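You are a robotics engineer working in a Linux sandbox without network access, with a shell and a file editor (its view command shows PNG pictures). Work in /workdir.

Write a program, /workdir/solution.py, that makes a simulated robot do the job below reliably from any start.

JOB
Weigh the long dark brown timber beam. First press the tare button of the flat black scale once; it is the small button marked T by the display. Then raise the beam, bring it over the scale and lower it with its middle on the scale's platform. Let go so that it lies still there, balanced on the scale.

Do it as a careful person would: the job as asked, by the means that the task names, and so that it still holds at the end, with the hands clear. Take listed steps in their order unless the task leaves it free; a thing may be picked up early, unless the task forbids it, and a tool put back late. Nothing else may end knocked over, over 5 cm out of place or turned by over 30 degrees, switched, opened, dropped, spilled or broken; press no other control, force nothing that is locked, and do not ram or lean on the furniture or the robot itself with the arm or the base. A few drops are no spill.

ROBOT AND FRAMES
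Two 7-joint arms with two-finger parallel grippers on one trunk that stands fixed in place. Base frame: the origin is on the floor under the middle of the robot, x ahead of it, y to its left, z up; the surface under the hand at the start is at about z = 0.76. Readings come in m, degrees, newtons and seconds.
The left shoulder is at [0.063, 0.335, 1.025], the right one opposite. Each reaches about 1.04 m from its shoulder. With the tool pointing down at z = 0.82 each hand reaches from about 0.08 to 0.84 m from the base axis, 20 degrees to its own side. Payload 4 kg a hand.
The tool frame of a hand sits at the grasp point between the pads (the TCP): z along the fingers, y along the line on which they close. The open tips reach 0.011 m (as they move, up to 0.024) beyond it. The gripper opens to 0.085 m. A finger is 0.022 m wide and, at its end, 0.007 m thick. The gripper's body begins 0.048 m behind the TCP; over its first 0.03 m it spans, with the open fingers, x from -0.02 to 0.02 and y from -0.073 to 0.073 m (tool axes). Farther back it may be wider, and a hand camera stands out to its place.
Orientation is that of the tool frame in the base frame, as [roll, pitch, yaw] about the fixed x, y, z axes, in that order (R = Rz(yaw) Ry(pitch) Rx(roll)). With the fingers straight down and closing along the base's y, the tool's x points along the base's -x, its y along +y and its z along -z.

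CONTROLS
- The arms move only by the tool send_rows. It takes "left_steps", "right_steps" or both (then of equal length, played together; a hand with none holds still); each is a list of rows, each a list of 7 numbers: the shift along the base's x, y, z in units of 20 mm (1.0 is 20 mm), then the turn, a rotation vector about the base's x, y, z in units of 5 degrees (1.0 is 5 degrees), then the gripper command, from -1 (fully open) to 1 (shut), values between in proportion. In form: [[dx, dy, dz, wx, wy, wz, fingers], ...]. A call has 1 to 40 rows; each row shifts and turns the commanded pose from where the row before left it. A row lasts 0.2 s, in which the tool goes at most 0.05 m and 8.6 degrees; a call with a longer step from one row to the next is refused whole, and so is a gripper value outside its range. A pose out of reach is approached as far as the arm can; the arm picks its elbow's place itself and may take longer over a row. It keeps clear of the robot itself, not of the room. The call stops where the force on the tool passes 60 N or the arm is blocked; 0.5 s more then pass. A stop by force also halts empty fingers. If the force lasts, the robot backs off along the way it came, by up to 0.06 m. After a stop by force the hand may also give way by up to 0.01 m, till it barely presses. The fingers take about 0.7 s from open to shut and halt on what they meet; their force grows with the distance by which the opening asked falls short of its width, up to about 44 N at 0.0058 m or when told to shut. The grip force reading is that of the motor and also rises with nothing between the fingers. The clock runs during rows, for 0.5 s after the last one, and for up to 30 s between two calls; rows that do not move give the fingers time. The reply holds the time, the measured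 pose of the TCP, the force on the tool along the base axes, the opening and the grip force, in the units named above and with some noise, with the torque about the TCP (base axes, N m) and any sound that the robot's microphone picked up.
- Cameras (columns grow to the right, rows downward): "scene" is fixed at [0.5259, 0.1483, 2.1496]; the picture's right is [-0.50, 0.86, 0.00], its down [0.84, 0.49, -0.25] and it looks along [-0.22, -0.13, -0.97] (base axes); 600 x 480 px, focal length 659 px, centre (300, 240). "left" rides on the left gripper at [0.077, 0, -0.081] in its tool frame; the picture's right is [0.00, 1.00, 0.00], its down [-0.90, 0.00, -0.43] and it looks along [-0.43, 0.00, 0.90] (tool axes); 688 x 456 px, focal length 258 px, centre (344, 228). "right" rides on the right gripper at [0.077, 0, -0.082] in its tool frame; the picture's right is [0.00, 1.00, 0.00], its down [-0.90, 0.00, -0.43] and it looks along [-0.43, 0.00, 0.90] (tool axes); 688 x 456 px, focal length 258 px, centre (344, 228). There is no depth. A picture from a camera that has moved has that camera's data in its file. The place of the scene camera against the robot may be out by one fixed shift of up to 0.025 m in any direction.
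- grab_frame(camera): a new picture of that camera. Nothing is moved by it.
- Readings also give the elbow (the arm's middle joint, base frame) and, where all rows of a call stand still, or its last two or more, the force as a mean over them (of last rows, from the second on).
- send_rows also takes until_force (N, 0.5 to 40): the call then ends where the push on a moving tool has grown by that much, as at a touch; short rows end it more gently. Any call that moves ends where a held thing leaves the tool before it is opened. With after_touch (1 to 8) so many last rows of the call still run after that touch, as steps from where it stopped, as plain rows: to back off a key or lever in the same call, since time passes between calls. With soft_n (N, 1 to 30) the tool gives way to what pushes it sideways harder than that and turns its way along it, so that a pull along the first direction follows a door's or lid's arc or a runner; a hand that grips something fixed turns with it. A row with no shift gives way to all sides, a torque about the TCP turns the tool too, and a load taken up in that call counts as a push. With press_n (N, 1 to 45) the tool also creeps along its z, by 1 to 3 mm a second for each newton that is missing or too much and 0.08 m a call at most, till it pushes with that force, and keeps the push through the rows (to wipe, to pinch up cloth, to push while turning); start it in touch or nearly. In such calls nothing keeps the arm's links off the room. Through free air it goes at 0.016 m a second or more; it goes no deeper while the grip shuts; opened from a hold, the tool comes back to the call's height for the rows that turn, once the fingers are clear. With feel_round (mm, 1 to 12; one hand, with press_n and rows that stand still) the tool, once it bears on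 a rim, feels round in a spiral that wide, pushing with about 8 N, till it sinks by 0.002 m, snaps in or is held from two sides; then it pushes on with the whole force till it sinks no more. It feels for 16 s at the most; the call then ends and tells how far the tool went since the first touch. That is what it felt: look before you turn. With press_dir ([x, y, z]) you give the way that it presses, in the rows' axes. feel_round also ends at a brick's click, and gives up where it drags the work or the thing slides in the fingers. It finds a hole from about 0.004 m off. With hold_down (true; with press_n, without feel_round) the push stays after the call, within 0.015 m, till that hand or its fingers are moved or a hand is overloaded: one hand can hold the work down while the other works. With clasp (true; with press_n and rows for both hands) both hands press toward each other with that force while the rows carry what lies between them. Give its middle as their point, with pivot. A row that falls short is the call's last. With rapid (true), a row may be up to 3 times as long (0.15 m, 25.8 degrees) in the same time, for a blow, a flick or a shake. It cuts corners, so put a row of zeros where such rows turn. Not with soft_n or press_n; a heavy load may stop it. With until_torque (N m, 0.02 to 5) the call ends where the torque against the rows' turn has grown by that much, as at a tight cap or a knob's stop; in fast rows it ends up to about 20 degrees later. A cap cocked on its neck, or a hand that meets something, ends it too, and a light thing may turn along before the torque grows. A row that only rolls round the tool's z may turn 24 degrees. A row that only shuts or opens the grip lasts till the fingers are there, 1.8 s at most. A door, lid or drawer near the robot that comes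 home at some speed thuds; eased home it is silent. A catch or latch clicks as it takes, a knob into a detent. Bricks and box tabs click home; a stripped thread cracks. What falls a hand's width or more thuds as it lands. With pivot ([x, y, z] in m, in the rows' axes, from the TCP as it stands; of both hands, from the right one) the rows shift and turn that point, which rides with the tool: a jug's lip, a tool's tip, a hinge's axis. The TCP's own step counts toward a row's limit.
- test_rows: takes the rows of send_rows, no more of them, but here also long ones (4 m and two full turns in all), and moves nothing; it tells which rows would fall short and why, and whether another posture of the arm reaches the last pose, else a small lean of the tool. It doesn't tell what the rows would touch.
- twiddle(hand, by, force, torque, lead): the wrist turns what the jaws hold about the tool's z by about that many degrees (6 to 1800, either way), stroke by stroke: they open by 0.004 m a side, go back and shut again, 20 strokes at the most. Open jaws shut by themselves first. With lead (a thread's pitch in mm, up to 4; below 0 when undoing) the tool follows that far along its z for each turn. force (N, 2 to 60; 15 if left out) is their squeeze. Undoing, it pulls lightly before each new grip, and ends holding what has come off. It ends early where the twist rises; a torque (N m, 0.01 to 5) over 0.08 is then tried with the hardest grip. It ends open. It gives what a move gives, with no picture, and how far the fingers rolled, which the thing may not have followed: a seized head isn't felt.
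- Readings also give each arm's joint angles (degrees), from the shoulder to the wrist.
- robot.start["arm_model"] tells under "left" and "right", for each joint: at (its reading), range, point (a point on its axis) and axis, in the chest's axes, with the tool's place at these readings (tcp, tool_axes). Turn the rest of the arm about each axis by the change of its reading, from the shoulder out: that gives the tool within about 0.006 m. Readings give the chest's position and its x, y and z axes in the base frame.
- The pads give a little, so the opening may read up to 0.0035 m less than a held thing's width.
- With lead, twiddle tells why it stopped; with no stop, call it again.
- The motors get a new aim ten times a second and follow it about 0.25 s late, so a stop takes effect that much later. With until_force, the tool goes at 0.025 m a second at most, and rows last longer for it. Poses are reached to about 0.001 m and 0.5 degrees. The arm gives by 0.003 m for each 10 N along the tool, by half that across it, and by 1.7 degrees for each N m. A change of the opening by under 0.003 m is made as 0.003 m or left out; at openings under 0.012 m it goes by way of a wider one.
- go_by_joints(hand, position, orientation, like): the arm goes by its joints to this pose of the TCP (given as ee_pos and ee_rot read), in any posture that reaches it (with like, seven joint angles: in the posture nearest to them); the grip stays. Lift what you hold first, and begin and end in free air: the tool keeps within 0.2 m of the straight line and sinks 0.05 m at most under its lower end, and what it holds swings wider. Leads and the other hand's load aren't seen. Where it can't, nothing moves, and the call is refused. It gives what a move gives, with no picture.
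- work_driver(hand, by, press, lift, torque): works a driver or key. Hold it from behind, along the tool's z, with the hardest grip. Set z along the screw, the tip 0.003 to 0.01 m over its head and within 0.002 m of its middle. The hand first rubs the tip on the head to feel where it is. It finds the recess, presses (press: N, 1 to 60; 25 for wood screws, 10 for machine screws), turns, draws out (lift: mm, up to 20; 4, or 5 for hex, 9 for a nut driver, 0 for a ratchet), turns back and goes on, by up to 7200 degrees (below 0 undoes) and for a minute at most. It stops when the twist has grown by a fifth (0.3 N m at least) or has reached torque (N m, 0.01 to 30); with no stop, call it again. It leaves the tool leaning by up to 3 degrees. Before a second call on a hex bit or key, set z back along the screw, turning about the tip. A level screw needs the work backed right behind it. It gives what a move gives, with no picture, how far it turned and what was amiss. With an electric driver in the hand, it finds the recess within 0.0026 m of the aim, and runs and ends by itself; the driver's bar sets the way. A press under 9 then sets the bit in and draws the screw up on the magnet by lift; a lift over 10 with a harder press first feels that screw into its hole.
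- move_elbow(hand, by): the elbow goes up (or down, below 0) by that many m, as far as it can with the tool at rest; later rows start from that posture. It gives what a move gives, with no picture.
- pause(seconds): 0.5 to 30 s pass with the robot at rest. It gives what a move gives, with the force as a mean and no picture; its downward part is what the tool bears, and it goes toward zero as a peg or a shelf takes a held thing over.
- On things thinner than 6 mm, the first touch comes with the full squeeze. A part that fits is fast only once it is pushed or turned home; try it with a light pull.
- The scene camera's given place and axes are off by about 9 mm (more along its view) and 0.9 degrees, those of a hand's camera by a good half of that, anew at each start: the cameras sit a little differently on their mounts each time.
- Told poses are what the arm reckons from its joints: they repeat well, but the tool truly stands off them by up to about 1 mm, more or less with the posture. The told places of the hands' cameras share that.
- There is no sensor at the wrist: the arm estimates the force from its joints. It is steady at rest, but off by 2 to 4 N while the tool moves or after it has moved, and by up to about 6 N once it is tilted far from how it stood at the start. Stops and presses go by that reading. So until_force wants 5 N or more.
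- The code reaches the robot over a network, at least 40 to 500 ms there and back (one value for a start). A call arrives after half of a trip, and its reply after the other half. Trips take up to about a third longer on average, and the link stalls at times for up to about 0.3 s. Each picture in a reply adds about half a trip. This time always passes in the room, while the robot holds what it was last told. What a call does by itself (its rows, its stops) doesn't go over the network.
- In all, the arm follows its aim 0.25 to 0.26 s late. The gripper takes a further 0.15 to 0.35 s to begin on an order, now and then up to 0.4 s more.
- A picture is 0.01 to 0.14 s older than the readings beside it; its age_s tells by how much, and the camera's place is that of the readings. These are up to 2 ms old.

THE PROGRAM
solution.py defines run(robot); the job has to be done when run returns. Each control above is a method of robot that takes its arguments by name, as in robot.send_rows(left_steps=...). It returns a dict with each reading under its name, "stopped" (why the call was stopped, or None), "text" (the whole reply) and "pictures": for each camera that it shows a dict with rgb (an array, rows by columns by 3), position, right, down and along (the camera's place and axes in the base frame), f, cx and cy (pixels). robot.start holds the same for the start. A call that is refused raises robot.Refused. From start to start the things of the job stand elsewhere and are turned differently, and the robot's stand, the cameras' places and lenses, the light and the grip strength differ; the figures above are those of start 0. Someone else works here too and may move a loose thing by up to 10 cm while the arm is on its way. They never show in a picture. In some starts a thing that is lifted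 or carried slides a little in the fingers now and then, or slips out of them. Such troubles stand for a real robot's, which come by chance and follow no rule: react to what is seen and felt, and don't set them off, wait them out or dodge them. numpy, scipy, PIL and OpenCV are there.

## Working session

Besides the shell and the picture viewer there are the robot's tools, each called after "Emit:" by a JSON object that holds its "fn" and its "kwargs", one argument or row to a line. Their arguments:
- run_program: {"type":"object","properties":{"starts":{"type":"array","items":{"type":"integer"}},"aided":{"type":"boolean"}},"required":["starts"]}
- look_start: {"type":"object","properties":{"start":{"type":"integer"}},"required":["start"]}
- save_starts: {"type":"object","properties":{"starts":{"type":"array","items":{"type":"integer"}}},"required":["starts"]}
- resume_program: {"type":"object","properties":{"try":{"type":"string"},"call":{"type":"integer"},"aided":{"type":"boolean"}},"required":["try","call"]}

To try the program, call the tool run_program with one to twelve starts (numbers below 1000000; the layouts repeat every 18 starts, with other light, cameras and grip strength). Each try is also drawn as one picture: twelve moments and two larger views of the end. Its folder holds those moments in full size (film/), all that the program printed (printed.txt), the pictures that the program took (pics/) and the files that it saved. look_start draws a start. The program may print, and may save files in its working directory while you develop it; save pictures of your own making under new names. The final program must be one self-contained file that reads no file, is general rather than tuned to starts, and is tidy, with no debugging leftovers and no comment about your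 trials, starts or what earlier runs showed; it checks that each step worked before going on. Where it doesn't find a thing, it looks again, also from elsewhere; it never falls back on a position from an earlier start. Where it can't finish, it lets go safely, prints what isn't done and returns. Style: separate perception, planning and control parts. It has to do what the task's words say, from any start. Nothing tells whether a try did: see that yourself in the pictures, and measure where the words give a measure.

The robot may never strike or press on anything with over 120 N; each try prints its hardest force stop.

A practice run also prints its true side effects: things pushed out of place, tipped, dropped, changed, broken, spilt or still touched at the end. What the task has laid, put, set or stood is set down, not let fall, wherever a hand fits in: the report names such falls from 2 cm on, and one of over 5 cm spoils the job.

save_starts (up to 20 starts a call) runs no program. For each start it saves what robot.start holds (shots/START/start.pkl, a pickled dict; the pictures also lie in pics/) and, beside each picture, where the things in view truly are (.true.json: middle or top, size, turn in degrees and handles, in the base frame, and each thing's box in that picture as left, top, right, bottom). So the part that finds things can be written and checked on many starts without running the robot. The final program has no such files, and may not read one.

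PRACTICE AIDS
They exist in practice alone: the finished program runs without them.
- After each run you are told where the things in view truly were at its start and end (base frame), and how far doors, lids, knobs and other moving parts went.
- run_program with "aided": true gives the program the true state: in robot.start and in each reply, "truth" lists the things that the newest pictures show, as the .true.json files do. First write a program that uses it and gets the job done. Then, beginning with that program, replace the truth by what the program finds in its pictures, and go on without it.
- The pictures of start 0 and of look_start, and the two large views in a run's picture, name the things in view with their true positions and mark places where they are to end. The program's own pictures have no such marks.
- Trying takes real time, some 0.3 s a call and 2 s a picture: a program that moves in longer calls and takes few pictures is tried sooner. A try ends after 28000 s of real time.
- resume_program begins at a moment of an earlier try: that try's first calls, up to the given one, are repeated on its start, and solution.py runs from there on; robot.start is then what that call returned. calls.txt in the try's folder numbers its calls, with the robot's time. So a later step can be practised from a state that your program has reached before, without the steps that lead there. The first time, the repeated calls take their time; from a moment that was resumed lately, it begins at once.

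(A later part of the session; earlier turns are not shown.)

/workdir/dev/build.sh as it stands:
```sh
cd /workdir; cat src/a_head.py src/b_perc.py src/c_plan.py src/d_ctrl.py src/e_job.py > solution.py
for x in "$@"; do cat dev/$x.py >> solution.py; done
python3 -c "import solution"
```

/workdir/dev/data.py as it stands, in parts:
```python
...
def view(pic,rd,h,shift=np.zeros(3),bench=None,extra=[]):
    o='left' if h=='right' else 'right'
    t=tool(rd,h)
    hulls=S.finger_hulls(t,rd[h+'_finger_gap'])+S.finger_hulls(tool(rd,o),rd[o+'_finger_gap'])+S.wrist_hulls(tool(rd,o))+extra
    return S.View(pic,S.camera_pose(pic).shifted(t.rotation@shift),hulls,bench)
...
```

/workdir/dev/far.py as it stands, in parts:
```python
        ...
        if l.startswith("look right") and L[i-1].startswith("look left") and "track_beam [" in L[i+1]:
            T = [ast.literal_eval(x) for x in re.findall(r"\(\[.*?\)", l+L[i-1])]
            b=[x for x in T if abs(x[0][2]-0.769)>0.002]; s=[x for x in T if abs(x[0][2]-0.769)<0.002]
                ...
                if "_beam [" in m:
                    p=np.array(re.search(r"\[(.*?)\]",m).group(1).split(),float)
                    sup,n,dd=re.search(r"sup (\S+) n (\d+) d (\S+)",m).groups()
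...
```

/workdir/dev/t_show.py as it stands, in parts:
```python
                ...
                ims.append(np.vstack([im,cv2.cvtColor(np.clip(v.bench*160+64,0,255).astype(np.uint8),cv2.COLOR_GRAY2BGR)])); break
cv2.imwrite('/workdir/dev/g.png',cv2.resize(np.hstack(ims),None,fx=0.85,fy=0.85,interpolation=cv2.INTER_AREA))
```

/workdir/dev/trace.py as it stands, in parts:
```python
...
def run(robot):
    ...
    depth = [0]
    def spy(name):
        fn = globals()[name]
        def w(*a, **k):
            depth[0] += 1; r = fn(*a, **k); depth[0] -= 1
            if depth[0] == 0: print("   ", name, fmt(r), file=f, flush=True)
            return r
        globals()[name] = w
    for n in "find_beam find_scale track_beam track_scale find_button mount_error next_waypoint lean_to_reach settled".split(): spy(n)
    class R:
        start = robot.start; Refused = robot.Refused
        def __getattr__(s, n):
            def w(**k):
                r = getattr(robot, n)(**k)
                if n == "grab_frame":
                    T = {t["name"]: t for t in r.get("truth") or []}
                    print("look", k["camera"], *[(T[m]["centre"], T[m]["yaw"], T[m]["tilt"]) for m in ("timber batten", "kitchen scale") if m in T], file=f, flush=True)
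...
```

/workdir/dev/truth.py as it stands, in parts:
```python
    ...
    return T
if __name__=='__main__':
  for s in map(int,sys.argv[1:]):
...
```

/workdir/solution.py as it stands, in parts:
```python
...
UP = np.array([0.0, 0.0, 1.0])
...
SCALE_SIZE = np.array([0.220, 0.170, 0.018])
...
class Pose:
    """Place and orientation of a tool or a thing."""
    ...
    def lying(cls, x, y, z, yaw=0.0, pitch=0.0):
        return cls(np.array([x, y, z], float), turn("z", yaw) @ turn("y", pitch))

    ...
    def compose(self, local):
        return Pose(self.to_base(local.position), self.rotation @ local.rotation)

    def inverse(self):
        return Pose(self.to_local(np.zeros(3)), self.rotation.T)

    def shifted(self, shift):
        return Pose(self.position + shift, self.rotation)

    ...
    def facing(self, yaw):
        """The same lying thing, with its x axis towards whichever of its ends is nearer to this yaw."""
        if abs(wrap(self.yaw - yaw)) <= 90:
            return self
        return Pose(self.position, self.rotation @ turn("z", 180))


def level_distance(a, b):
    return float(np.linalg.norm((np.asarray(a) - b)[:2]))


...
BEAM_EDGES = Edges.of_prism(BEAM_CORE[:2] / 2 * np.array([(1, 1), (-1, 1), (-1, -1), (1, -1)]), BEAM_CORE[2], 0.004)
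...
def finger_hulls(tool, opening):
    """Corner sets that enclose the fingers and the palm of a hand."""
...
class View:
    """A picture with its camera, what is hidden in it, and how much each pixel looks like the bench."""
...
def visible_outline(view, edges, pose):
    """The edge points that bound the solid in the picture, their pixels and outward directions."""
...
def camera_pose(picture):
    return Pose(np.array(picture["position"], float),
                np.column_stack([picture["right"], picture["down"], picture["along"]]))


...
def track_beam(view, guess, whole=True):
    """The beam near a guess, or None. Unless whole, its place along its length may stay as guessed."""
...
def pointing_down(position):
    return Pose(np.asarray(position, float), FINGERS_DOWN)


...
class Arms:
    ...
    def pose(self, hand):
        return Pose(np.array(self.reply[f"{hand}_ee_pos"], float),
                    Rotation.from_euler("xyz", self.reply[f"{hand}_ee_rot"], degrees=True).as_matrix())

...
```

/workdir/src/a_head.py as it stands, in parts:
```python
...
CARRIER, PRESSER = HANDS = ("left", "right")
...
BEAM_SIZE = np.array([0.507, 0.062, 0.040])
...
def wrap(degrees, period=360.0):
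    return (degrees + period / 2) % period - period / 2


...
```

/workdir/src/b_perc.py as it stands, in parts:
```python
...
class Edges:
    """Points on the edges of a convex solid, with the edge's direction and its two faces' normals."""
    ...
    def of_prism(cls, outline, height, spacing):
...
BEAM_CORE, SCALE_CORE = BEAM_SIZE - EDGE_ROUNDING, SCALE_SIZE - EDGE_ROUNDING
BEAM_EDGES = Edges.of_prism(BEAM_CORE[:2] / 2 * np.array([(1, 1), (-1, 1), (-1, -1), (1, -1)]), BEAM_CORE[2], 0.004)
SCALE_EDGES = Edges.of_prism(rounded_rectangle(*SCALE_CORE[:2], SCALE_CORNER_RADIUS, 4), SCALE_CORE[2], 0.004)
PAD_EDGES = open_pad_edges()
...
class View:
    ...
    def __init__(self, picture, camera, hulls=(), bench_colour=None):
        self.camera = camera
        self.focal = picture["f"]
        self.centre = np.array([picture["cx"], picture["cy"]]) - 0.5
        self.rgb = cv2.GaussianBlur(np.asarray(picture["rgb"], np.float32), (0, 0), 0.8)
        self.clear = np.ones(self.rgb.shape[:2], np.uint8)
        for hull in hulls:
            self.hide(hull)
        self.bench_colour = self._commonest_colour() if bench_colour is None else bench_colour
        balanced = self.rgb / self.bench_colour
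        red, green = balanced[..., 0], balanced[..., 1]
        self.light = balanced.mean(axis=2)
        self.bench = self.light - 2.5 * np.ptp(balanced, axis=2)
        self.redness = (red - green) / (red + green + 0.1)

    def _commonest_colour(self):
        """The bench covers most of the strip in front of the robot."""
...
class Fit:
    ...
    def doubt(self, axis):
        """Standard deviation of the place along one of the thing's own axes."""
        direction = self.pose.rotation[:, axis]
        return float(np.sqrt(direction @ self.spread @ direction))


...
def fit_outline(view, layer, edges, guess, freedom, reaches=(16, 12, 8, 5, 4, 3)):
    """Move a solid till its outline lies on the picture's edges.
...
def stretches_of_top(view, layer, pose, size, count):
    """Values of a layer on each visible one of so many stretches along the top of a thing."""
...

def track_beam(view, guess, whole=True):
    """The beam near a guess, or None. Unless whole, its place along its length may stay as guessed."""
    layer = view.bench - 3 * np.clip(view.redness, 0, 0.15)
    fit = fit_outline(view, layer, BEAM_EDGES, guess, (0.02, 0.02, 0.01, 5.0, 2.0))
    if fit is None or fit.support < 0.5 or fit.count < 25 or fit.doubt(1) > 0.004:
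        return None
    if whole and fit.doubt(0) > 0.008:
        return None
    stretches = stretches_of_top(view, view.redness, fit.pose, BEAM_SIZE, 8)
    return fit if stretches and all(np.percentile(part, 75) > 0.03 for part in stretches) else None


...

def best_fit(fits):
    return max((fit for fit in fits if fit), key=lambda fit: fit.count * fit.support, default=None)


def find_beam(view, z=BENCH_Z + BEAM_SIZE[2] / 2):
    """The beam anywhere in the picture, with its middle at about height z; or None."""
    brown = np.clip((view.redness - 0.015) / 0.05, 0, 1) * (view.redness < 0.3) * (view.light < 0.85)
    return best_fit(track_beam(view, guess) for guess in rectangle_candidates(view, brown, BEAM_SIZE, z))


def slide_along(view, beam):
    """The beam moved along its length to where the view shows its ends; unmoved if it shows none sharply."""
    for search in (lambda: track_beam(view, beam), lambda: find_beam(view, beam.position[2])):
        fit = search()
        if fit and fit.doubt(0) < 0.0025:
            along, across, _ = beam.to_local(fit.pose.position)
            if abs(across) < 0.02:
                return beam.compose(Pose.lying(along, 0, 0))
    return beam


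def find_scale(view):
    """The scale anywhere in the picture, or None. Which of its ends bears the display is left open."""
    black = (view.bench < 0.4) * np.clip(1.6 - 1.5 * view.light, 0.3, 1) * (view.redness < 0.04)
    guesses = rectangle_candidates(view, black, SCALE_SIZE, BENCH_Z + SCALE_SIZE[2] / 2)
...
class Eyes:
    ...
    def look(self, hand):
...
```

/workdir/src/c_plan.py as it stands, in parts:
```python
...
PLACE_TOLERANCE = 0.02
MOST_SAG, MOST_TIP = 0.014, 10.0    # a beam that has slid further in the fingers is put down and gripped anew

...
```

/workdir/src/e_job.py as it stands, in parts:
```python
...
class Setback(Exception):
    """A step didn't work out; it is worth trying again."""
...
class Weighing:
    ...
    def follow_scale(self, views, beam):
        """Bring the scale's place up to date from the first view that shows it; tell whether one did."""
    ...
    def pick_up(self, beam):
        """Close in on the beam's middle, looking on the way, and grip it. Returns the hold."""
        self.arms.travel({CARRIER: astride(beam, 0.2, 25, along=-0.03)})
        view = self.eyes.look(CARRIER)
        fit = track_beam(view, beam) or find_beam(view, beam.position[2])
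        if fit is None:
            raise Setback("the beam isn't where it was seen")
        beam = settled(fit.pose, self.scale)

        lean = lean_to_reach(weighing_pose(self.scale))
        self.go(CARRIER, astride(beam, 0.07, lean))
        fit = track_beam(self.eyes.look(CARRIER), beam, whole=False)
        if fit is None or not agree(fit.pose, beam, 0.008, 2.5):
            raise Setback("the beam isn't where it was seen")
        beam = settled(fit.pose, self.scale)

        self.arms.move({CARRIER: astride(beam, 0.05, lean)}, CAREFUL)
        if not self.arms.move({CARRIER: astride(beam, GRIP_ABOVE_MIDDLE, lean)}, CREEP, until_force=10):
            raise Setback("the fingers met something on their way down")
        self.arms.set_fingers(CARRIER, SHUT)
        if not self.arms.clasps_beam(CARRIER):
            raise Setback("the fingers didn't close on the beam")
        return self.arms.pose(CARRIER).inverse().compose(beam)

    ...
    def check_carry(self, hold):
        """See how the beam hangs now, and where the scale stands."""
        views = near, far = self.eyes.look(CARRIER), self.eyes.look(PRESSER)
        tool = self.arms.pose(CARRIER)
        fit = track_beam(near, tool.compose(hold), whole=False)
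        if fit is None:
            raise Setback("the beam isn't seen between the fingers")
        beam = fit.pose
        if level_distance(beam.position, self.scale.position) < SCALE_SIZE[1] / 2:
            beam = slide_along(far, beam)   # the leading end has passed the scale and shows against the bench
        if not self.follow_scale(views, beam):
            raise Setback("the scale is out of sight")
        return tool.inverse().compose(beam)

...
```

```bash
cd /workdir && python3 dev/summ.py 'runs/009_*'; for s in 11 12 15; do echo == $s; awk '/gap 0.06/{f=1} f' runs/009_start$s/dbg.txt | grep -v "^paus.* r \[\|look right\|track_scale" | cut -c1-120 | awk '{print} /gap 0.08/{exit}' | head -30; done
```

```text
009_start11 t=100.1 click@21.6; SLIP@55.5 [0.4544, 0.3411, 0.8292]; MOVED beam@62.4 ([0.454, 0.337, 0.78], -89.0)->([0.454, 0.427, 0.78], -89.0)
009_start12 t=109.0 click@20.2; MOVED beam@48.2 ([0.501, 0.321, 0.78], -85.0)->([0.508, 0.241, 0.78], -85.0)
009_start13 t=93.6 click@20.1; SLIP@53.8 [0.4905, 0.0444, 0.8363]
009_start14 t=161.2 click@20.2; SLIP@50.3 [0.4537, 0.2584, 0.8292]; SLIP@74.8 [0.4772, 0.1459, 0.8284]
009_start15 t=142.7 click@22.5; SLIP@91.2 [0.5278, 0.3612, 0.8286]
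009_start16 t=88.7 click@20.6; MOVED beam@49.8 ([0.519, 0.415, 0.78], -101.0)->([0.469, 0.495, 0.78], -101.0)
009_start17 t=126.8 click@23.4; SLIP@53.4 [0.4377, 0.1405, 0.8316]
== 11
send 54.2 l [0.4541, 0.3417, 0.7894] Fz 5.5 gap 0.0621 [-32  41 -20 112 -15  35 118]
    next_waypoint [0.4536 0.341  0.8204] y90.7 p-0.0
send 55.5 l [0.4544, 0.3411, 0.8292] Fz 0.2 gap 0.0464 [-32  36 -20 111 -15  41 116] stopped in row 3 (left hand): the h
send 57.3 l [0.454, 0.3415, 0.9198] Fz -1.4 gap 0.0 [-33  26 -21 106 -15  56 112]
send 59.1 l [0.4542, 0.3415, 0.9196] Fz -1.5 gap 0.0852 [-33  26 -21 106 -15  56 112]
== 12
send 54.6 l [0.4993, 0.3218, 0.7897] Fz -0.7 gap 0.0619 [-20  40 -18 107  -1  34  92]
    next_waypoint [0.5001 0.3221 0.8204] y94.7 p-0.0
send 55.8 l [0.4997, 0.3214, 0.8297] Fz -7.2 gap 0.0619 [-19  36 -17 105  -2  40  92]
look left ([0.506, 0.241, 0.81], -85.0, 7)
    track_beam [0.5009 0.3232 0.8125] y93.0 p-1.5 sup 0.60 n 25 d 19.9
    next_waypoint [0.5009 0.3232 0.8204] y93.0 p-0.0
send 57.0 l [0.4994, 0.3217, 0.8374] Fz -6.6 gap 0.0619 [-21  35 -19 105  -4  42  94]
look left ([0.506, 0.241, 0.816], -85.0, 8)
    track_beam None
paus 58.5 l [0.4994, 0.3216, 0.8375] Fz -6.4 gap 0.0619 [-21  35 -19 105  -4  42  94]
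send 62.8 l [0.4997, 0.3216, 0.791] Fz -4.8 gap 0.0619 [-20  40 -18 107  -3  34  94] stopped in row 18 (left hand): the 
send 64.0 l [0.4997, 0.3216, 0.791] Fz 2.0 gap 0.0619 [-20  40 -18 107  -2  34  94]
send 66.2 l [0.4997, 0.3217, 0.7911] Fz -0.3 gap 0.0851 [-20  40 -18 107  -2  34  94]
== 15
send 59.0 l [0.5246, 0.3252, 0.7884] Fz -0.1 gap 0.062 [-24  46 -17  97 -12  45 116]
    next_waypoint [0.5243 0.3258 0.8197] y84.2 p-0.0
send 60.3 l [0.5247, 0.3252, 0.8277] Fz -8.2 gap 0.062 [-24  42 -17  96 -13  50 115]
look left ([0.528, 0.36, 0.814], 85.0, 8) ([0.52, -0.22, 0.769], -90.0, 0)
    track_beam None
paus 62.3 l [0.5248, 0.325, 0.8279] Fz -7.6 gap 0.062 [-24  42 -17  96 -13  50 115]
send 66.0 l [0.5249, 0.3255, 0.789] Fz -3.8 gap 0.062 [-24  46 -17  97 -13  45 116] stopped in row 15 (left hand): the f
send 67.3 l [0.5249, 0.3255, 0.789] Fz -4.2 gap 0.062 [-24  46 -17  97 -13  45 116]
send 68.7 l [0.5249, 0.3255, 0.789] Fz -2.3 gap 0.062 [-24  46 -17  97 -13  45 116]
send 71.0 l [0.5248, 0.3255, 0.7891] Fz 0.5 gap 0.0852 [-24  46 -17  97 -13  45 116]
```

```bash
cd /workdir && ls runs/009_start12/pics | head -40 | tr '\n' ' '; cat runs/009_start12/pics/$(ls runs/009_start12/pics | grep 'left.json' | sed -n 3p); echo; grep -h -A2 "^look right" runs/00[6-9]*/dbg.txt | grep "track_beam \[" | grep -E "d (19|20)\." | sed -E 's/.*sup ([0-9.]+) n ([0-9]+).*/\1 \2/' | sort -n | head -24 | tr '\n' ';'
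```

```text
000_left.json 000_left.png 000_right.json 000_right.png 000_scene.json 000_scene.png 003_right.json 003_right.png 005_right.json 005_right.png 009_right.json 009_right.png 029_left.json 029_left.png 030_right.json 030_right.png 033_left.json 033_left.png 036_scene.json 036_scene.png 048_left.json 048_left.png 054_left.json 054_left.png 055_right.json 055_right.png 057_left.json 057_left.png 058_right.json 058_right.png 068_left.json 068_left.png 069_right.json 069_right.png 071_left.json 071_left.png 074_left.json 074_left.png 080_left.json 080_left.png {"position": [0.5098, 0.2522, 1.0874], "right": [-0.9971, -0.077, 0.002], "down": [-0.077, 0.9971, 0.0077], "along": [-0.0025, 0.0074, -1.0], "f": 258.4, "cx": 344.0, "cy": 228.0, "age_s": 0.028}
0.60 25;0.75 27;0.78 28;0.79 27;0.79 31;0.81 29;0.81 29;0.81 34;0.83 30;0.83 35;0.83 35;0.83 35;0.84 32;0.85 34;0.86 31;0.86 36;0.87 33;0.87 34;0.88 35;0.89 32;0.89 33;0.89 33;0.89 34;0.90 36;
```

```bash
cd /workdir && grep -l -E "sup 0.7[589] n (27|28) d (19|20)" runs/00[6-9]*/dbg.txt; cat > dev/held.py <<'EOF'
"""Rebuild the left camera's views of the held beam from a run's trace."""
import sys, re, glob, json, ast, numpy as np, cv2
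from PIL import Image
sys.path.insert(0, "/workdir")
from solution import *
def load(p):
    d = json.load(open(p[:-4] + ".json")); d["rgb"] = np.asarray(Image.open(p).convert("RGB")); return d
MOUNT = None
def held_views(run):
    pics = sorted(glob.glob(run + "/pics/*_left.png"))[1:]
    L = open(run + "/dbg.txt").read().split("\n")
    errs = []; k = 0; gap = 0.085; colour = None; pos = None
    for i, l in enumerate(L):
        if re.match(r"(send|paus) \S+ l ", l):
            gap = float(l.split("gap ")[1].split()[0]); pos = np.array(ast.literal_eval(l[l.index("["):l.index("]") + 1]))
        if not l.startswith("look left"): continue
        p = load(pics[k]); name = pics[k]; k += 1
        cam = camera_pose(p)
        if colour is None:
            tool = pointing_down(pos); mount = tool.inverse().compose(cam)
            colour = View(p, cam, finger_hulls(tool, gap)).bench_colour
        tool = cam.compose(mount.inverse())
        if "mount_error [" in L[i + 1]: errs.append(np.array(re.search(r"\[(.*?)\]", L[i + 1]).group(1).split(), float))
        if 0.055 < gap < 0.068:
            T = [ast.literal_eval(x) for x in re.findall(r"\(\[.*?\)", l)]
            b = [x for x in T if abs(x[0][2] - 0.769) > 0.002]
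            yield name, View(p, cam.shifted(tool.rotation @ np.median(errs, axis=0)), finger_hulls(tool, gap), colour), tool, (b[0] if b else None)
def level_guess(tool):
    y = tool.rotation[:, 1]
    return Pose.lying(*(tool.position - 0.008 * UP), np.degrees(np.arctan2(y[1], y[0])) + 90).facing(90)
def draw(view, fit):
    im = cv2.resize(np.clip(view.rgb * (0.6 + 0.4 * view.clear[..., None]), 0, 255).astype(np.uint8)[..., ::-1], None, fx=1, fy=1)
    if fit:
        for p in visible_outline(view, BEAM_EDGES, fit)[1]: cv2.circle(im, tuple(np.round(p).astype(int)), 1, (0, 255, 0), -1)
    return im
if __name__ == "__main__":
    ims = []
    for a in sys.argv[1:]:
        run, idx = a.split(":")
        name, v, tool, b = list(held_views(run))[int(idx)]
        f = track_beam(v, level_guess(tool), whole=False)
        print(name, b, f and (f.pose.position.round(4), round(f.pose.pitch, 1), f.support, f.count))
        ims.append(draw(v, f.pose if f else level_guess(tool)))
    cv2.imwrite("dev/g.png", np.vstack([np.hstack(ims[i:i + 2]) for i in range(0, len(ims), 2)]))
EOF
r=$(grep -l -E "sup 0.7[589] n (27|28) d (19|20)" runs/00[6-9]*/dbg.txt | head -1 | xargs dirname); python3 dev/held.py $r:-1 $r:0 runs/009_start12:0 runs/009_start15:0
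```

```text
runs/007_start24/dbg.txt
runs/007_start6/dbg.txt
runs/007_start24/pics/060_left.png ([0.438, -0.215, 0.822], 90.0, 0) (array([ 0.4373, -0.2114,  0.8198]), np.float64(-0.2), 0.75, 27)
runs/007_start24/pics/042_left.png ([0.437, 0.264, 0.821], 109.0, 0) (array([0.436 , 0.2682, 0.8188]), np.float64(-0.1), 1.0, 36)
runs/009_start12/pics/054_left.png ([0.506, 0.241, 0.81], -85.0, 7) None
runs/009_start15/pics/054_left.png ([0.528, 0.36, 0.814], 85.0, 8) None
```

View /workdir/dev/g.png

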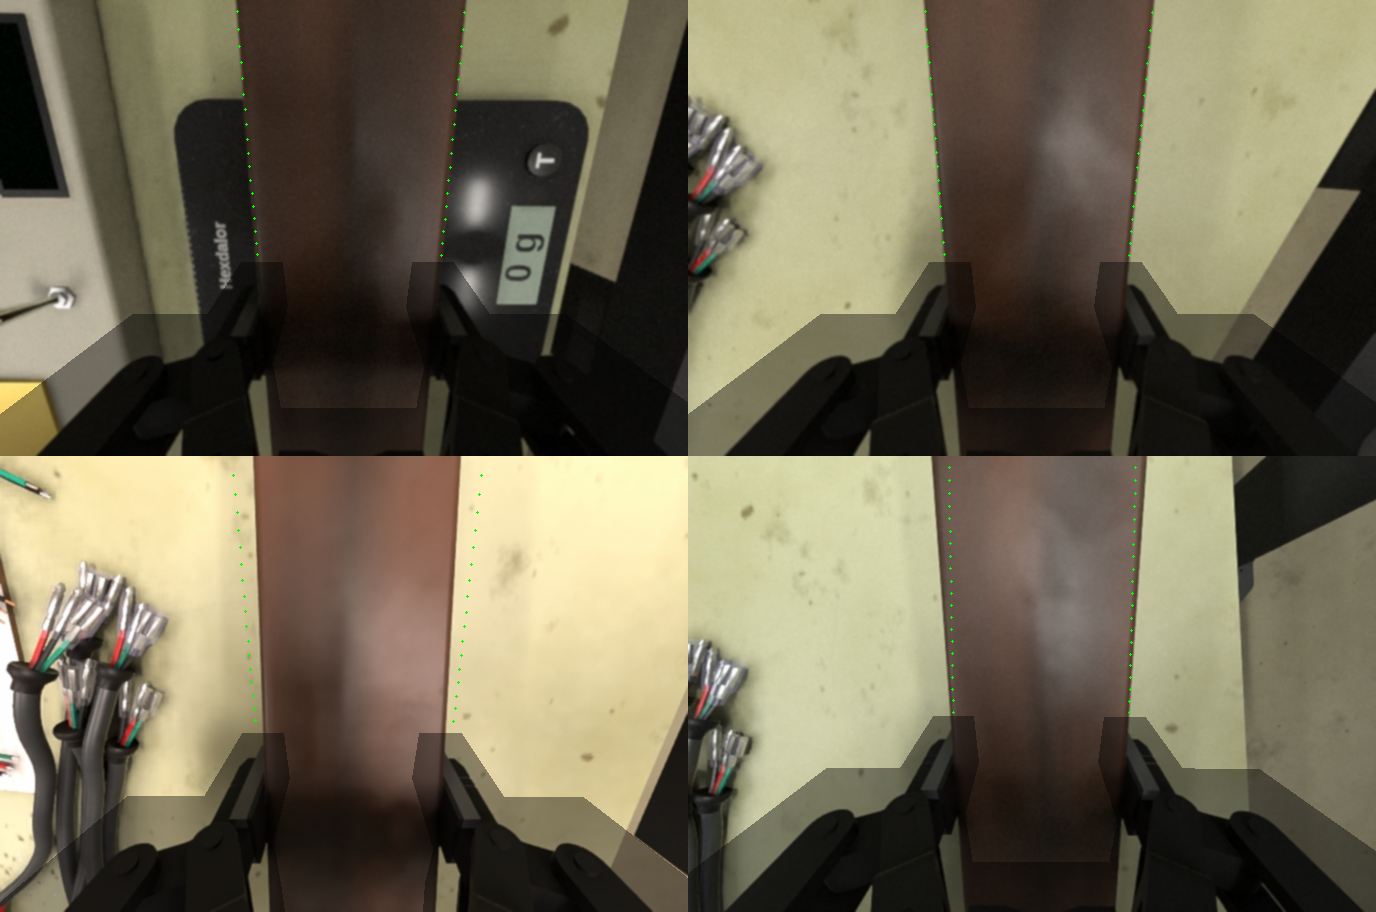

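```bash
cd /workdir && python3 - <<'EOF'
def sub(path, old, new):
    s = open(path).read()
    assert s.count(old) == 1, (path, old, s.count(old))
    open(path, "w").write(s.replace(old, new))

sub("src/b_perc.py", '''BEAM_EDGES = Edges.of_prism(BEAM_CORE[:2] / 2 * np.array([(1, 1), (-1, 1), (-1, -1), (1, -1)]), BEAM_CORE[2], 0.004)
''', '''BEAM_OUTLINE = BEAM_CORE[:2] / 2 * np.array([(1, 1), (-1, 1), (-1, -1), (1, -1)])
BEAM_EDGES = Edges.of_prism(BEAM_OUTLINE, BEAM_CORE[2], 0.004)
FINE_BEAM_EDGES = Edges.of_prism(BEAM_OUTLINE, BEAM_CORE[2], 0.0015)
''')
sub("src/b_perc.py", '''def track_beam(view, guess, whole=True):
    """The beam near a guess, or None. Unless whole, its place along its length may stay as guessed."""
    layer = view.bench - 3 * np.clip(view.redness, 0, 0.15)
    fit = fit_outline(view, layer, BEAM_EDGES, guess, (0.02, 0.02, 0.01, 5.0, 2.0))
    if fit is None or fit.support < 0.5 or fit.count < 25 or fit.doubt(1) > 0.004:
        return None
    if whole and fit.doubt(0) > 0.008:
        return None
    stretches = stretches_of_top(view, view.redness, fit.pose, BEAM_SIZE, 8)
    return fit if stretches and all(np.percentile(part, 75) > 0.03 for part in stretches) else None
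''', '''def best_fit(fits):
    return max((fit for fit in fits if fit), key=lambda fit: fit.count * fit.support, default=None)


def fit_beam(view, guess, edges):
    """A beam's outline near a guess that is brown all along, or None."""
    fit = fit_outline(view, view.not_timber, edges, guess, (0.02, 0.02, 0.01, 5.0, 2.0))
    if fit is None or fit.support < 0.5 or fit.count < 25 or fit.doubt(1) > 0.004:
        return None
    stretches = stretches_of_top(view, view.redness, fit.pose, BEAM_SIZE, 8)
    return fit if stretches and all(np.percentile(part, 75) > 0.03 for part in stretches) else None


def track_beam(view, guess):
    """The beam near a guess, or None."""
    fit = fit_beam(view, guess, BEAM_EDGES)
    return fit if fit and fit.doubt(0) < 0.008 else None


def track_beam_close(view, guess):
    """The beam right under the hand, level or tipped; or None. Its place along its length stays as guessed."""
    return best_fit(fit_beam(view, guess.compose(Pose.lying(0, 0, 0, pitch=tip)), FINE_BEAM_EDGES)
                    for tip in (0, -4, 4, -8, 8))
''')
sub("src/b_perc.py", '''def best_fit(fits):
    return max((fit for fit in fits if fit), key=lambda fit: fit.count * fit.support, default=None)


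def find_beam''', '''def find_beam''')
sub("src/b_perc.py", '''        self.redness = (red - green) / (red + green + 0.1)
''', '''        self.redness = (red - green) / (red + green + 0.1)
        self.not_timber = self.bench - 3 * np.clip(self.redness, 0, 0.15)
''')
sub("src/e_job.py", "track_beam(self.eyes.look(CARRIER), beam, whole=False)", "track_beam_close(self.eyes.look(CARRIER), beam)")
sub("src/e_job.py", "fit = track_beam(near, tool.compose(hold), whole=False)", "fit = track_beam_close(near, tool.compose(hold)) or track_beam(far, tool.compose(hold))")
sub("src/c_plan.py", "MOST_SAG, MOST_TIP = 0.014, 10.0    #", "MOST_SAG, MOST_TIP = 0.014, 5.0     #")
sub("dev/trace.py", "track_beam track_scale", "track_beam track_beam_close track_scale")
EOF
sh dev/build.sh; cat > dev/t_held.py <<'EOF'
import sys, time; sys.path.insert(0, "/workdir/dev")
from held import *
from multiprocessing import Pool
def one(run):
    out = []
    try:
        for name, v, tool, b in held_views(run):
            if b is None: continue
            t = time.process_time(); f = track_beam_close(v, level_guess(tool)); t = time.process_time() - t
            out.append((name, b, f and ((f.pose.position[2] - b[0][2]) * 1000, f.pose.pitch, wrap(f.pose.yaw - b[1], 180), f.support, f.count), t))
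    except Exception as e: print(run, repr(e))
    return out
R = sum(Pool(8).map(one, sorted(glob.glob("runs/00[6-9]*"))), [])
ok = [r for r in R if r[2] and r[1][2] <= 1]
A = np.array([r[2] for r in ok]); print(len(R), len(ok), "time", np.mean([r[3] for r in R]))
print("min", A.min(0).round(2), "max", A.max(0).round(2), "mean", A.mean(0).round(2), "sd", A.std(0).round(2))
for r in R:
    if not r[2] or r[1][2] > 1 or abs(r[2][1]) > 1.3 or abs(r[2][0]) > 4 or r[2][3] < 0.75: print(r[0][5:], r[1], r[2] and np.round(r[2], 2))
EOF
python3 dev/t_held.py
```

```text
163 160 time 0.038486998607361954
min [-3.56 -8.36 -3.16  0.62 74.  ] max [ 13.5    1.92   0.99   1.   165.  ] mean [-8.8000e-01 -2.3000e-01 -9.0000e-02  9.7000e-01  1.0594e+02] sd [ 1.49  0.99  0.52  0.07 15.03]
006_start0/pics/049_left.png ([0.435, 0.08, 0.821], -90.0, 0) [  0.85  -1.67  -0.14   1.   106.  ]
006_start5/pics/087_left.png ([0.433, -0.231, 0.821], -91.0, 0) [  1.1   -1.57   0.7    1.   102.  ]
006_start5/pics/090_left.png ([0.438, -0.22, 0.82], -90.0, 0) [ 1.25 -1.55  0.19  0.98 99.  ]
007_start11/pics/059_left.png ([0.54, -0.193, 0.816], -88.0, 0) [  0.75  -2.02  -0.45   0.98 135.  ]
007_start12/pics/048_left.png ([0.441, 0.136, 0.821], -91.0, 0) [-2.33  1.38  0.11  1.   98.  ]
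007_start21/pics/074_left.png ([0.485, 0.136, 0.82], 90.0, 0) [ -1.81   1.92  -0.66   1.   101.  ]
008_start10/pics/044_left.png ([0.46, 0.298, 0.82], 96.0, 0) [-3.49  1.83 -0.34  1.   96.  ]
008_start10/pics/048_left.png ([0.46, 0.298, 0.822], 90.0, 0) [-3.56  1.89 -0.36  1.   95.  ]
008_start10/pics/068_left.png ([0.513, 0.228, 0.82], 88.0, 0) [-3.17  1.82  0.1   1.   98.  ]
008_start3/pics/062_left.png ([0.493, -0.222, 0.798], 90.0, 0) [13.5  -8.36 -3.16  0.62 99.  ]
008_start7/pics/081_left.png ([0.439, -0.171, 0.821], -90.0, 1) [ 3.00e-02 -1.43e+00  0.00e+00  9.90e-01  9.50e+01]
008_start8/pics/081_left.png ([0.541, -0.243, 0.821], -75.0, 0) [  0.57  -1.36  -1.18   0.96 119.  ]
009_start11/pics/071_left.png ([0.452, 0.427, 0.82], -89.0, 0) [ -0.59  -1.79  -0.38   1.   123.  ]
009_start11/pics/075_left.png ([0.543, 0.137, 0.817], -91.0, 0) [ -0.53  -1.51   0.53   1.   131.  ]
009_start11/pics/082_left.png ([0.54, -0.224, 0.822], -88.0, 0) [  1.65  -2.76  -0.41   0.98 130.  ]
009_start12/pics/054_left.png ([0.506, 0.241, 0.81], -85.0, 7) [  8.66  -6.58  -0.6    1.   112.  ]
009_start12/pics/057_left.png ([0.506, 0.241, 0.816], -85.0, 8) [ 10.8   -8.24  -0.58   1.   119.  ]
009_start13/pics/072_left.png ([0.488, 0.061, 0.82], -92.0, 0) [  0.59  -2.13   0.74   1.   118.  ]
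009_start13/pics/079_left.png ([0.49, -0.222, 0.822], -90.0, 0) [  0.31  -1.55   0.18   1.   117.  ]
009_start14/pics/042_left.png ([0.43, 0.373, 0.82], -106.0, 0) [-2.75e+00  1.39e+00 -3.00e-02  9.60e-01  1.17e+02]
009_start14/pics/046_left.png ([0.43, 0.372, 0.822], -91.0, 0) [  0.69  -1.69   0.13   1.   124.  ]
009_start14/pics/085_left.png ([0.478, 0.187, 0.82], -93.0, 0) [  0.34  -1.66   0.31   1.   128.  ]
009_start14/pics/099_left.png ([0.484, -0.277, 0.798], -91.0, 0) [  2.3   -1.88   0.45   0.98 165.  ]
009_start15/pics/054_left.png ([0.528, 0.36, 0.814], 85.0, 8) [  3.68   7.31  -0.18   1.   102.  ]
009_start15/pics/101_left.png ([0.538, 0.133, 0.816], 89.0, 0) [  0.75  -1.32   0.61   1.   122.  ]
009_start15/pics/108_left.png ([0.539, -0.222, 0.821], 92.0, 0) [  0.13  -1.34   0.3    0.9  108.  ]
009_start17/pics/069_left.png ([0.437, -0.037, 0.819], -90.0, 0) [-3.04e+00  1.52e+00 -8.00e-02  1.00e+00  1.10e+02]
```

```bash
cd /workdir && cat > dev/t_held2.py <<'EOF'
import sys, time; sys.path.insert(0, "/workdir/dev")
from held import *
from multiprocessing import Pool
def tipped(g, t): return g.compose(Pose.lying(0, 0, 0, pitch=t))
def v_level(v, g): return fit_beam(v, g, FINE_BEAM_EDGES)
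def v_refit(v, g):
    f = track_beam_close(v, g); return f and fit_beam(v, f.pose, FINE_BEAM_EDGES)
def v_first(v, g):
    fits = []
    for t in (0, -4, 4, -8, 8):
        f = fit_beam(v, tipped(g, t), FINE_BEAM_EDGES); fits.append(f)
    best = best_fit(fits)
    return next((f for f in fits if f and f.support > 0.9 * best.support), None)
V = [v_level, v_refit, v_first]
def one(run):
    out = []
    for name, v, tool, b in held_views(run):
        if b is None: continue
        out.append((name, b, [(f and ((f.pose.position[2] - b[0][2]) * 1000, f.pose.pitch, f.support, f.count)) for f in (k(v, level_guess(tool)) for k in V)]))
    return out
R = sum(Pool(8).map(one, sorted(glob.glob("runs/00[6-9]*"))), [])
for i, k in enumerate(V):
    A = np.array([r[2][i] for r in R if r[2][i] and r[1][2] <= 1 and r[1][0][2] > 0.81])
    print(k.__name__, len(A), "min", A.min(0).round(2), "max", A.max(0).round(2), "mean", A.mean(0).round(2), "sd", A.std(0).round(2))
    for r in R:
        if r[1][2] > 1 or r[1][0][2] < 0.81: print("   ", r[0][5:], r[1], r[2][i] and np.round(r[2][i], 2))
EOF
python3 dev/t_held2.py
```

```text
v_level 158 min [-2.67 -1.26  0.76 74.  ] max [  0.83   0.82   1.   140.  ] mean [-1.2300e+00  2.0000e-02  9.7000e-01  1.0496e+02] sd [ 0.69  0.36  0.06 14.11]
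    008_start3/pics/062_left.png ([0.493, -0.222, 0.798], 90.0, 0) None
    009_start12/pics/054_left.png ([0.506, 0.241, 0.81], -85.0, 7) [  7.92  -5.98   1.   111.  ]
    009_start12/pics/057_left.png ([0.506, 0.241, 0.816], -85.0, 8) [  9.34  -7.05   1.   118.  ]
    009_start14/pics/099_left.png ([0.484, -0.277, 0.798], -91.0, 0) [  1.25  -1.15   0.98 163.  ]
    009_start15/pics/054_left.png ([0.528, 0.36, 0.814], 85.0, 8) [  4.94   6.17   0.99 102.  ]
v_refit 158 min [-2.68 -1.48  0.74 73.  ] max [  1.    1.2   1.  140. ] mean [-1.2200e+00  1.0000e-02  9.7000e-01  1.0518e+02] sd [ 0.73  0.45  0.06 14.11]
    008_start3/pics/062_left.png ([0.493, -0.222, 0.798], 90.0, 0) [  8.61  -5.77   0.63 109.  ]
    009_start12/pics/054_left.png ([0.506, 0.241, 0.81], -85.0, 7) [  8.95  -6.84   1.   112.  ]
    009_start12/pics/057_left.png ([0.506, 0.241, 0.816], -85.0, 8) [ 10.82  -8.25   1.   119.  ]
    009_start14/pics/099_left.png ([0.484, -0.277, 0.798], -91.0, 0) [  1.32  -1.23   0.98 165.  ]
    009_start15/pics/054_left.png ([0.528, 0.36, 0.814], 85.0, 8) [  3.17   7.77   1.   102.  ]
v_first 158 min [-2.67 -1.26  0.76 74.  ] max [  0.83   0.82   1.   140.  ] mean [-1.2300e+00  2.0000e-02  9.7000e-01  1.0496e+02] sd [ 0.69  0.36  0.06 14.11]
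    008_start3/pics/062_left.png ([0.493, -0.222, 0.798], 90.0, 0) [27.15 -3.86  0.59 76.  ]
    009_start12/pics/054_left.png ([0.506, 0.241, 0.81], -85.0, 7) [  7.92  -5.98   1.   111.  ]
    009_start12/pics/057_left.png ([0.506, 0.241, 0.816], -85.0, 8) [  9.34  -7.05   1.   118.  ]
    009_start14/pics/099_left.png ([0.484, -0.277, 0.798], -91.0, 0) [  1.25  -1.15   0.98 163.  ]
    009_start15/pics/054_left.png ([0.528, 0.36, 0.814], 85.0, 8) [  4.94   6.17   0.99 102.  ]
```

```bash
cd /workdir && python3 - <<'EOF'
def sub(path, old, new):
    s = open(path).read()
    assert s.count(old) == 1, (path, old, s.count(old))
    open(path, "w").write(s.replace(old, new))
sub("src/b_perc.py", '''    """The beam right under the hand, level or tipped; or None. Its place along its length stays as guessed."""
    return best_fit(fit_beam(view, guess.compose(Pose.lying(0, 0, 0, pitch=tip)), FINE_BEAM_EDGES)
                    for tip in (0, -4, 4, -8, 8))
''', '''    """The beam right under the hand, or None. Its ends don't show, so its place along them stays as guessed."""
    return fit_beam(view, guess, FINE_BEAM_EDGES)
''')
s = open("src/e_job.py").read()
a = s.index("        tool = self.arms.pose(CARRIER)\n        fit = track_beam_close(near")
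b = s.index("        if not self.follow_scale(views, beam):")
s = s[:a] + '''        tool = self.arms.pose(CARRIER)
        beam = tool.compose(hold)
        # Once the leading end has passed the scale, the watching camera sees it sharply against the bench.
        over_scale = level_distance(beam.position, self.scale.position) < SCALE_SIZE[1] / 2
        fit = track_beam_close(near, beam) or (track_beam(far, beam) if over_scale else None)
        if fit is None:
            raise Setback("the beam isn't seen between the fingers")
        beam = slide_along(far, fit.pose) if over_scale else fit.pose
''' + s[b:]
open("src/e_job.py", "w").write(s)
EOF
sh dev/build.sh; cat src/e_job.py; awk 'length>120' solution.py; python3 -m pyflakes solution.py 2>&1 | head
```

```text
# ----------------------------------------------------------------------------------------------
# The job
# ----------------------------------------------------------------------------------------------

TARE_ATTEMPTS, BEAM_ATTEMPTS, MOST_LEGS = 4, 8, 16


class Setback(Exception):
    """A step didn't work out; it is worth trying again."""


class Unfinished(Exception):
    """The job can't be finished; the hands have let go and withdrawn."""


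class Weighing:
    """The steps of the job. A hold is the pose of the gripped beam in the carrying hand's tool frame."""

    def __init__(self, robot):
        self.arms = Arms(robot)
        self.eyes = Eyes(robot, self.arms)
        self.scale = None
        self.tared = False

    def go(self, hand, goal):
        if not self.arms.travel({hand: goal}):
            raise Setback(f"the {hand} hand didn't get where it was sent")

    # Taring

    def tare(self):
        self.arms.travel({hand: lookout(hand, 0) for hand in HANDS})
        for _ in range(TARE_ATTEMPTS):
            try:
                self.press_button(self.locate_button(self.locate_scale()))
            except Setback as setback:
                print(f"Taring: {setback}.")
            if self.arms.fingers[PRESSER] == SHUT:
                self.arms.let_go(PRESSER)
            if self.tared:
                return
        raise Unfinished("the tare button couldn't be pressed")

    def locate_scale(self):
        for number in range(len(LOOKOUTS[PRESSER])):
            self.arms.travel({PRESSER: lookout(PRESSER, number)})
            fit = find_scale(self.eyes.look(PRESSER)) or find_scale(self.eyes.look(CARRIER))
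            if fit:
                return fit.pose
        raise Setback("the scale is nowhere in sight")

    def locate_button(self, body):
        """Look closely for the T at both ends of the scale, the nearer first; that settles its heading."""
        for offset in BUTTON_LOOKOUTS:
            for heading in (0, 180):
                body = body.facing(heading)
                self.arms.travel({PRESSER: pointing_down(body.to_base(BUTTON_ON_SCALE) + offset)})
                view = self.eyes.look(PRESSER)
                fit = track_scale(view, body)
                if fit is None:
                    raise Setback("the scale isn't where it was seen")
                body = fit.pose
                button = find_button(view, body)
                if button is not None:
                    self.scale = body
                    return button
        raise Setback("no button marked T is in sight")

    def sight_button(self, button):
        """From just above, where the button is now."""
        self.go(PRESSER, pointing_down(button + 0.07 * UP))
        view = self.eyes.look(PRESSER)
        fit = track_scale(view, self.scale)
        button = find_button(view, fit.pose) if fit else None
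        if button is None:
            raise Setback("the button isn't where it was seen")
        self.scale = fit.pose
        return button

    def press_button(self, button):
        self.arms.set_fingers(PRESSER, SHUT)
        button = self.sight_button(button)
        self.go(PRESSER, pointing_down(button + 0.05 * UP))
        clicked, firm = self.arms.push_button(PRESSER, button)
        tips = self.arms.pose(PRESSER).position - SHUT_TIP_REACH * UP
        if not clicked:
            # A firm push on the button's very place counts even unheard: it must not be pressed twice.
            self.arms.rise(PRESSER, 0.03)
            if not firm or level_distance(self.sight_button(button), tips) > BUTTON_RADIUS / 2:
                raise Setback("the finger tips missed the button")
        if firm:
            self.scale = self.scale.at_height(tips[2] - SCALE_SIZE[2] / 2)
        self.tared = True

    # Weighing

    def weigh(self):
        for _ in range(BEAM_ATTEMPTS):
            try:
                beam = self.locate_beam()
                hold = self.pick_up(beam)
                hold = self.carry(hold)
                self.set_down(hold)
                self.confirm()
                return
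            except Setback as setback:
                print(f"Weighing: {setback}.")
                self.free_carrier()
        raise Unfinished("the beam couldn't be brought to rest on the platform")

    def keep_watch(self):
        """Keep the free hand beside the scale, out of the carrying hand's way."""
        post = watch_pose(self.scale)
        if np.linalg.norm(self.arms.pose(PRESSER).position - post.position) > 0.03:
            self.arms.travel({PRESSER: post})

    def follow_scale(self, views, beam):
        """Bring the scale's place up to date from the first view that shows it; tell whether one did."""
        for view in views:
            view.hide(beam_hull(beam))
        for search in (lambda view: track_scale(view, self.scale), find_scale):
            for view in views:
                fit = search(view)
                if fit:
                    seen = fit.pose.facing(self.scale.yaw)
                    self.scale = Pose.lying(*seen.position[:2], self.scale.position[2], seen.yaw)
                    return True
        return False

    def locate_beam(self):
        self.keep_watch()
        for number in range(len(LOOKOUTS[CARRIER])):
            self.arms.travel({CARRIER: lookout(CARRIER, number)})
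            views = [self.eyes.look(hand) for hand in HANDS]
            fit = best_fit(find_beam(view) for view in views)
            if fit:
                self.follow_scale(views[::-1], fit.pose)
                return settled(fit.pose, self.scale)
        raise Setback("the beam is nowhere in sight")

    def pick_up(self, beam):
        """Close in on the beam's middle, looking on the way, and grip it. Returns the hold."""
        self.arms.travel({CARRIER: astride(beam, 0.2, 25, along=-0.03)})
        view = self.eyes.look(CARRIER)
        fit = track_beam(view, beam) or find_beam(view, beam.position[2])
        if fit is None:
            raise Setback("the beam isn't where it was seen")
        beam = settled(fit.pose, self.scale)

        lean = lean_to_reach(weighing_pose(self.scale))
        self.go(CARRIER, astride(beam, 0.07, lean))
        fit = track_beam_close(self.eyes.look(CARRIER), beam)
        if fit is None or not agree(fit.pose, beam, 0.008, 2.5):
            raise Setback("the beam isn't where it was seen")
        beam = settled(fit.pose, self.scale)

        self.arms.move({CARRIER: astride(beam, 0.05, lean)}, CAREFUL)
        if not self.arms.move({CARRIER: astride(beam, GRIP_ABOVE_MIDDLE, lean)}, CREEP, until_force=10):
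            raise Setback("the fingers met something on their way down")
        self.arms.set_fingers(CARRIER, SHUT)
        if not self.arms.clasps_beam(CARRIER):
            raise Setback("the fingers didn't close on the beam")
        return self.arms.pose(CARRIER).inverse().compose(beam)

    def carry(self, hold):
        """Take the beam leg by leg over the platform. Returns the hold as it is by then."""
        first_hold = hold
        for _ in range(MOST_LEGS):
            self.keep_watch()
            waypoint = next_waypoint(self.arms.pose(CARRIER).compose(hold), weighing_pose(self.scale))
            if waypoint is None:
                return hold
            arrived = self.arms.move({CARRIER: waypoint.compose(hold.inverse())}, CAREFUL)
            if self.arms.lost_load() or not self.arms.clasps_beam(CARRIER):
                raise Setback("the beam slipped out of the fingers")
            if not arrived:
                raise Setback("the arm didn't get further with the beam")
            hold = self.check_carry(hold)
            slid = first_hold.inverse().compose(hold)
            if slid.position[2] < -MOST_SAG or abs(slid.pitch) > MOST_TIP:
                raise Setback("the beam has slid too far in the fingers")
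        raise Setback("the beam didn't come to hang over the platform")

    def check_carry(self, hold):
        """See how the beam hangs now, and where the scale stands."""
        views = near, far = self.eyes.look(CARRIER), self.eyes.look(PRESSER)
        tool = self.arms.pose(CARRIER)
        beam = tool.compose(hold)
        # Once the leading end has passed the scale, the watching camera sees it sharply against the bench.
        over_scale = level_distance(beam.position, self.scale.position) < SCALE_SIZE[1] / 2
        fit = track_beam_close(near, beam) or (track_beam(far, beam) if over_scale else None)
        if fit is None:
            raise Setback("the beam isn't seen between the fingers")
        beam = slide_along(far, fit.pose) if over_scale else fit.pose
        if not self.follow_scale(views, beam):
            raise Setback("the scale is out of sight")
        return tool.inverse().compose(beam)

    def set_down(self, hold):
        resting = weighing_pose(self.scale).compose(hold.inverse()).position[2]
        if not self.arms.lower_until_borne(CARRIER, resting - 0.005):
            raise Setback("the platform didn't take the beam's weight")
        self.arms.let_go(CARRIER)

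    def confirm(self):
        """With the hand away, see that the beam lies still with its middle on the platform."""
        goal = weighing_pose(self.scale)
        self.arms.travel({CARRIER: astride(goal, 0.26, 25, along=0.05)})
        for hand in HANDS:
            view = self.eyes.look(hand)
            fit = track_beam(view, goal) or find_beam(view, goal.position[2])
            if fit and self.follow_scale([view], fit.pose) and lies_on_platform(fit.pose, self.scale):
                self.arms.wait(1.0)
                later = track_beam(self.eyes.look(hand), fit.pose)
                if later and agree(later.pose, fit.pose, 0.005, 1.0):
                    return
        raise Setback("the beam isn't seen lying still on the platform's middle")

    def free_carrier(self):
        """Put down what the carrying hand holds, and withdraw it."""
        if self.arms.clasps_beam(CARRIER):
            bench = self.scale.position[2] - SCALE_SIZE[2] / 2
            self.arms.lower_until_borne(CARRIER, bench + BEAM_SIZE[2] / 2 + GRIP_ABOVE_MIDDLE - 0.003)
        if self.arms.pose(CARRIER).position[2] < BENCH_Z + 0.15:
            self.arms.let_go(CARRIER)


def run(robot):
    job = Weighing(robot)
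    try:
        job.tare()
        job.weigh()
    except Unfinished as trouble:
        left_undone = "weighing the beam" if job.tared else "taring the scale and weighing the beam"
        print(f"Not done: {left_undone} ({trouble}).")
    else:
        print("Done: the scale is tared and the beam lies on its platform.")
python3.13: No module named pyflakes
```

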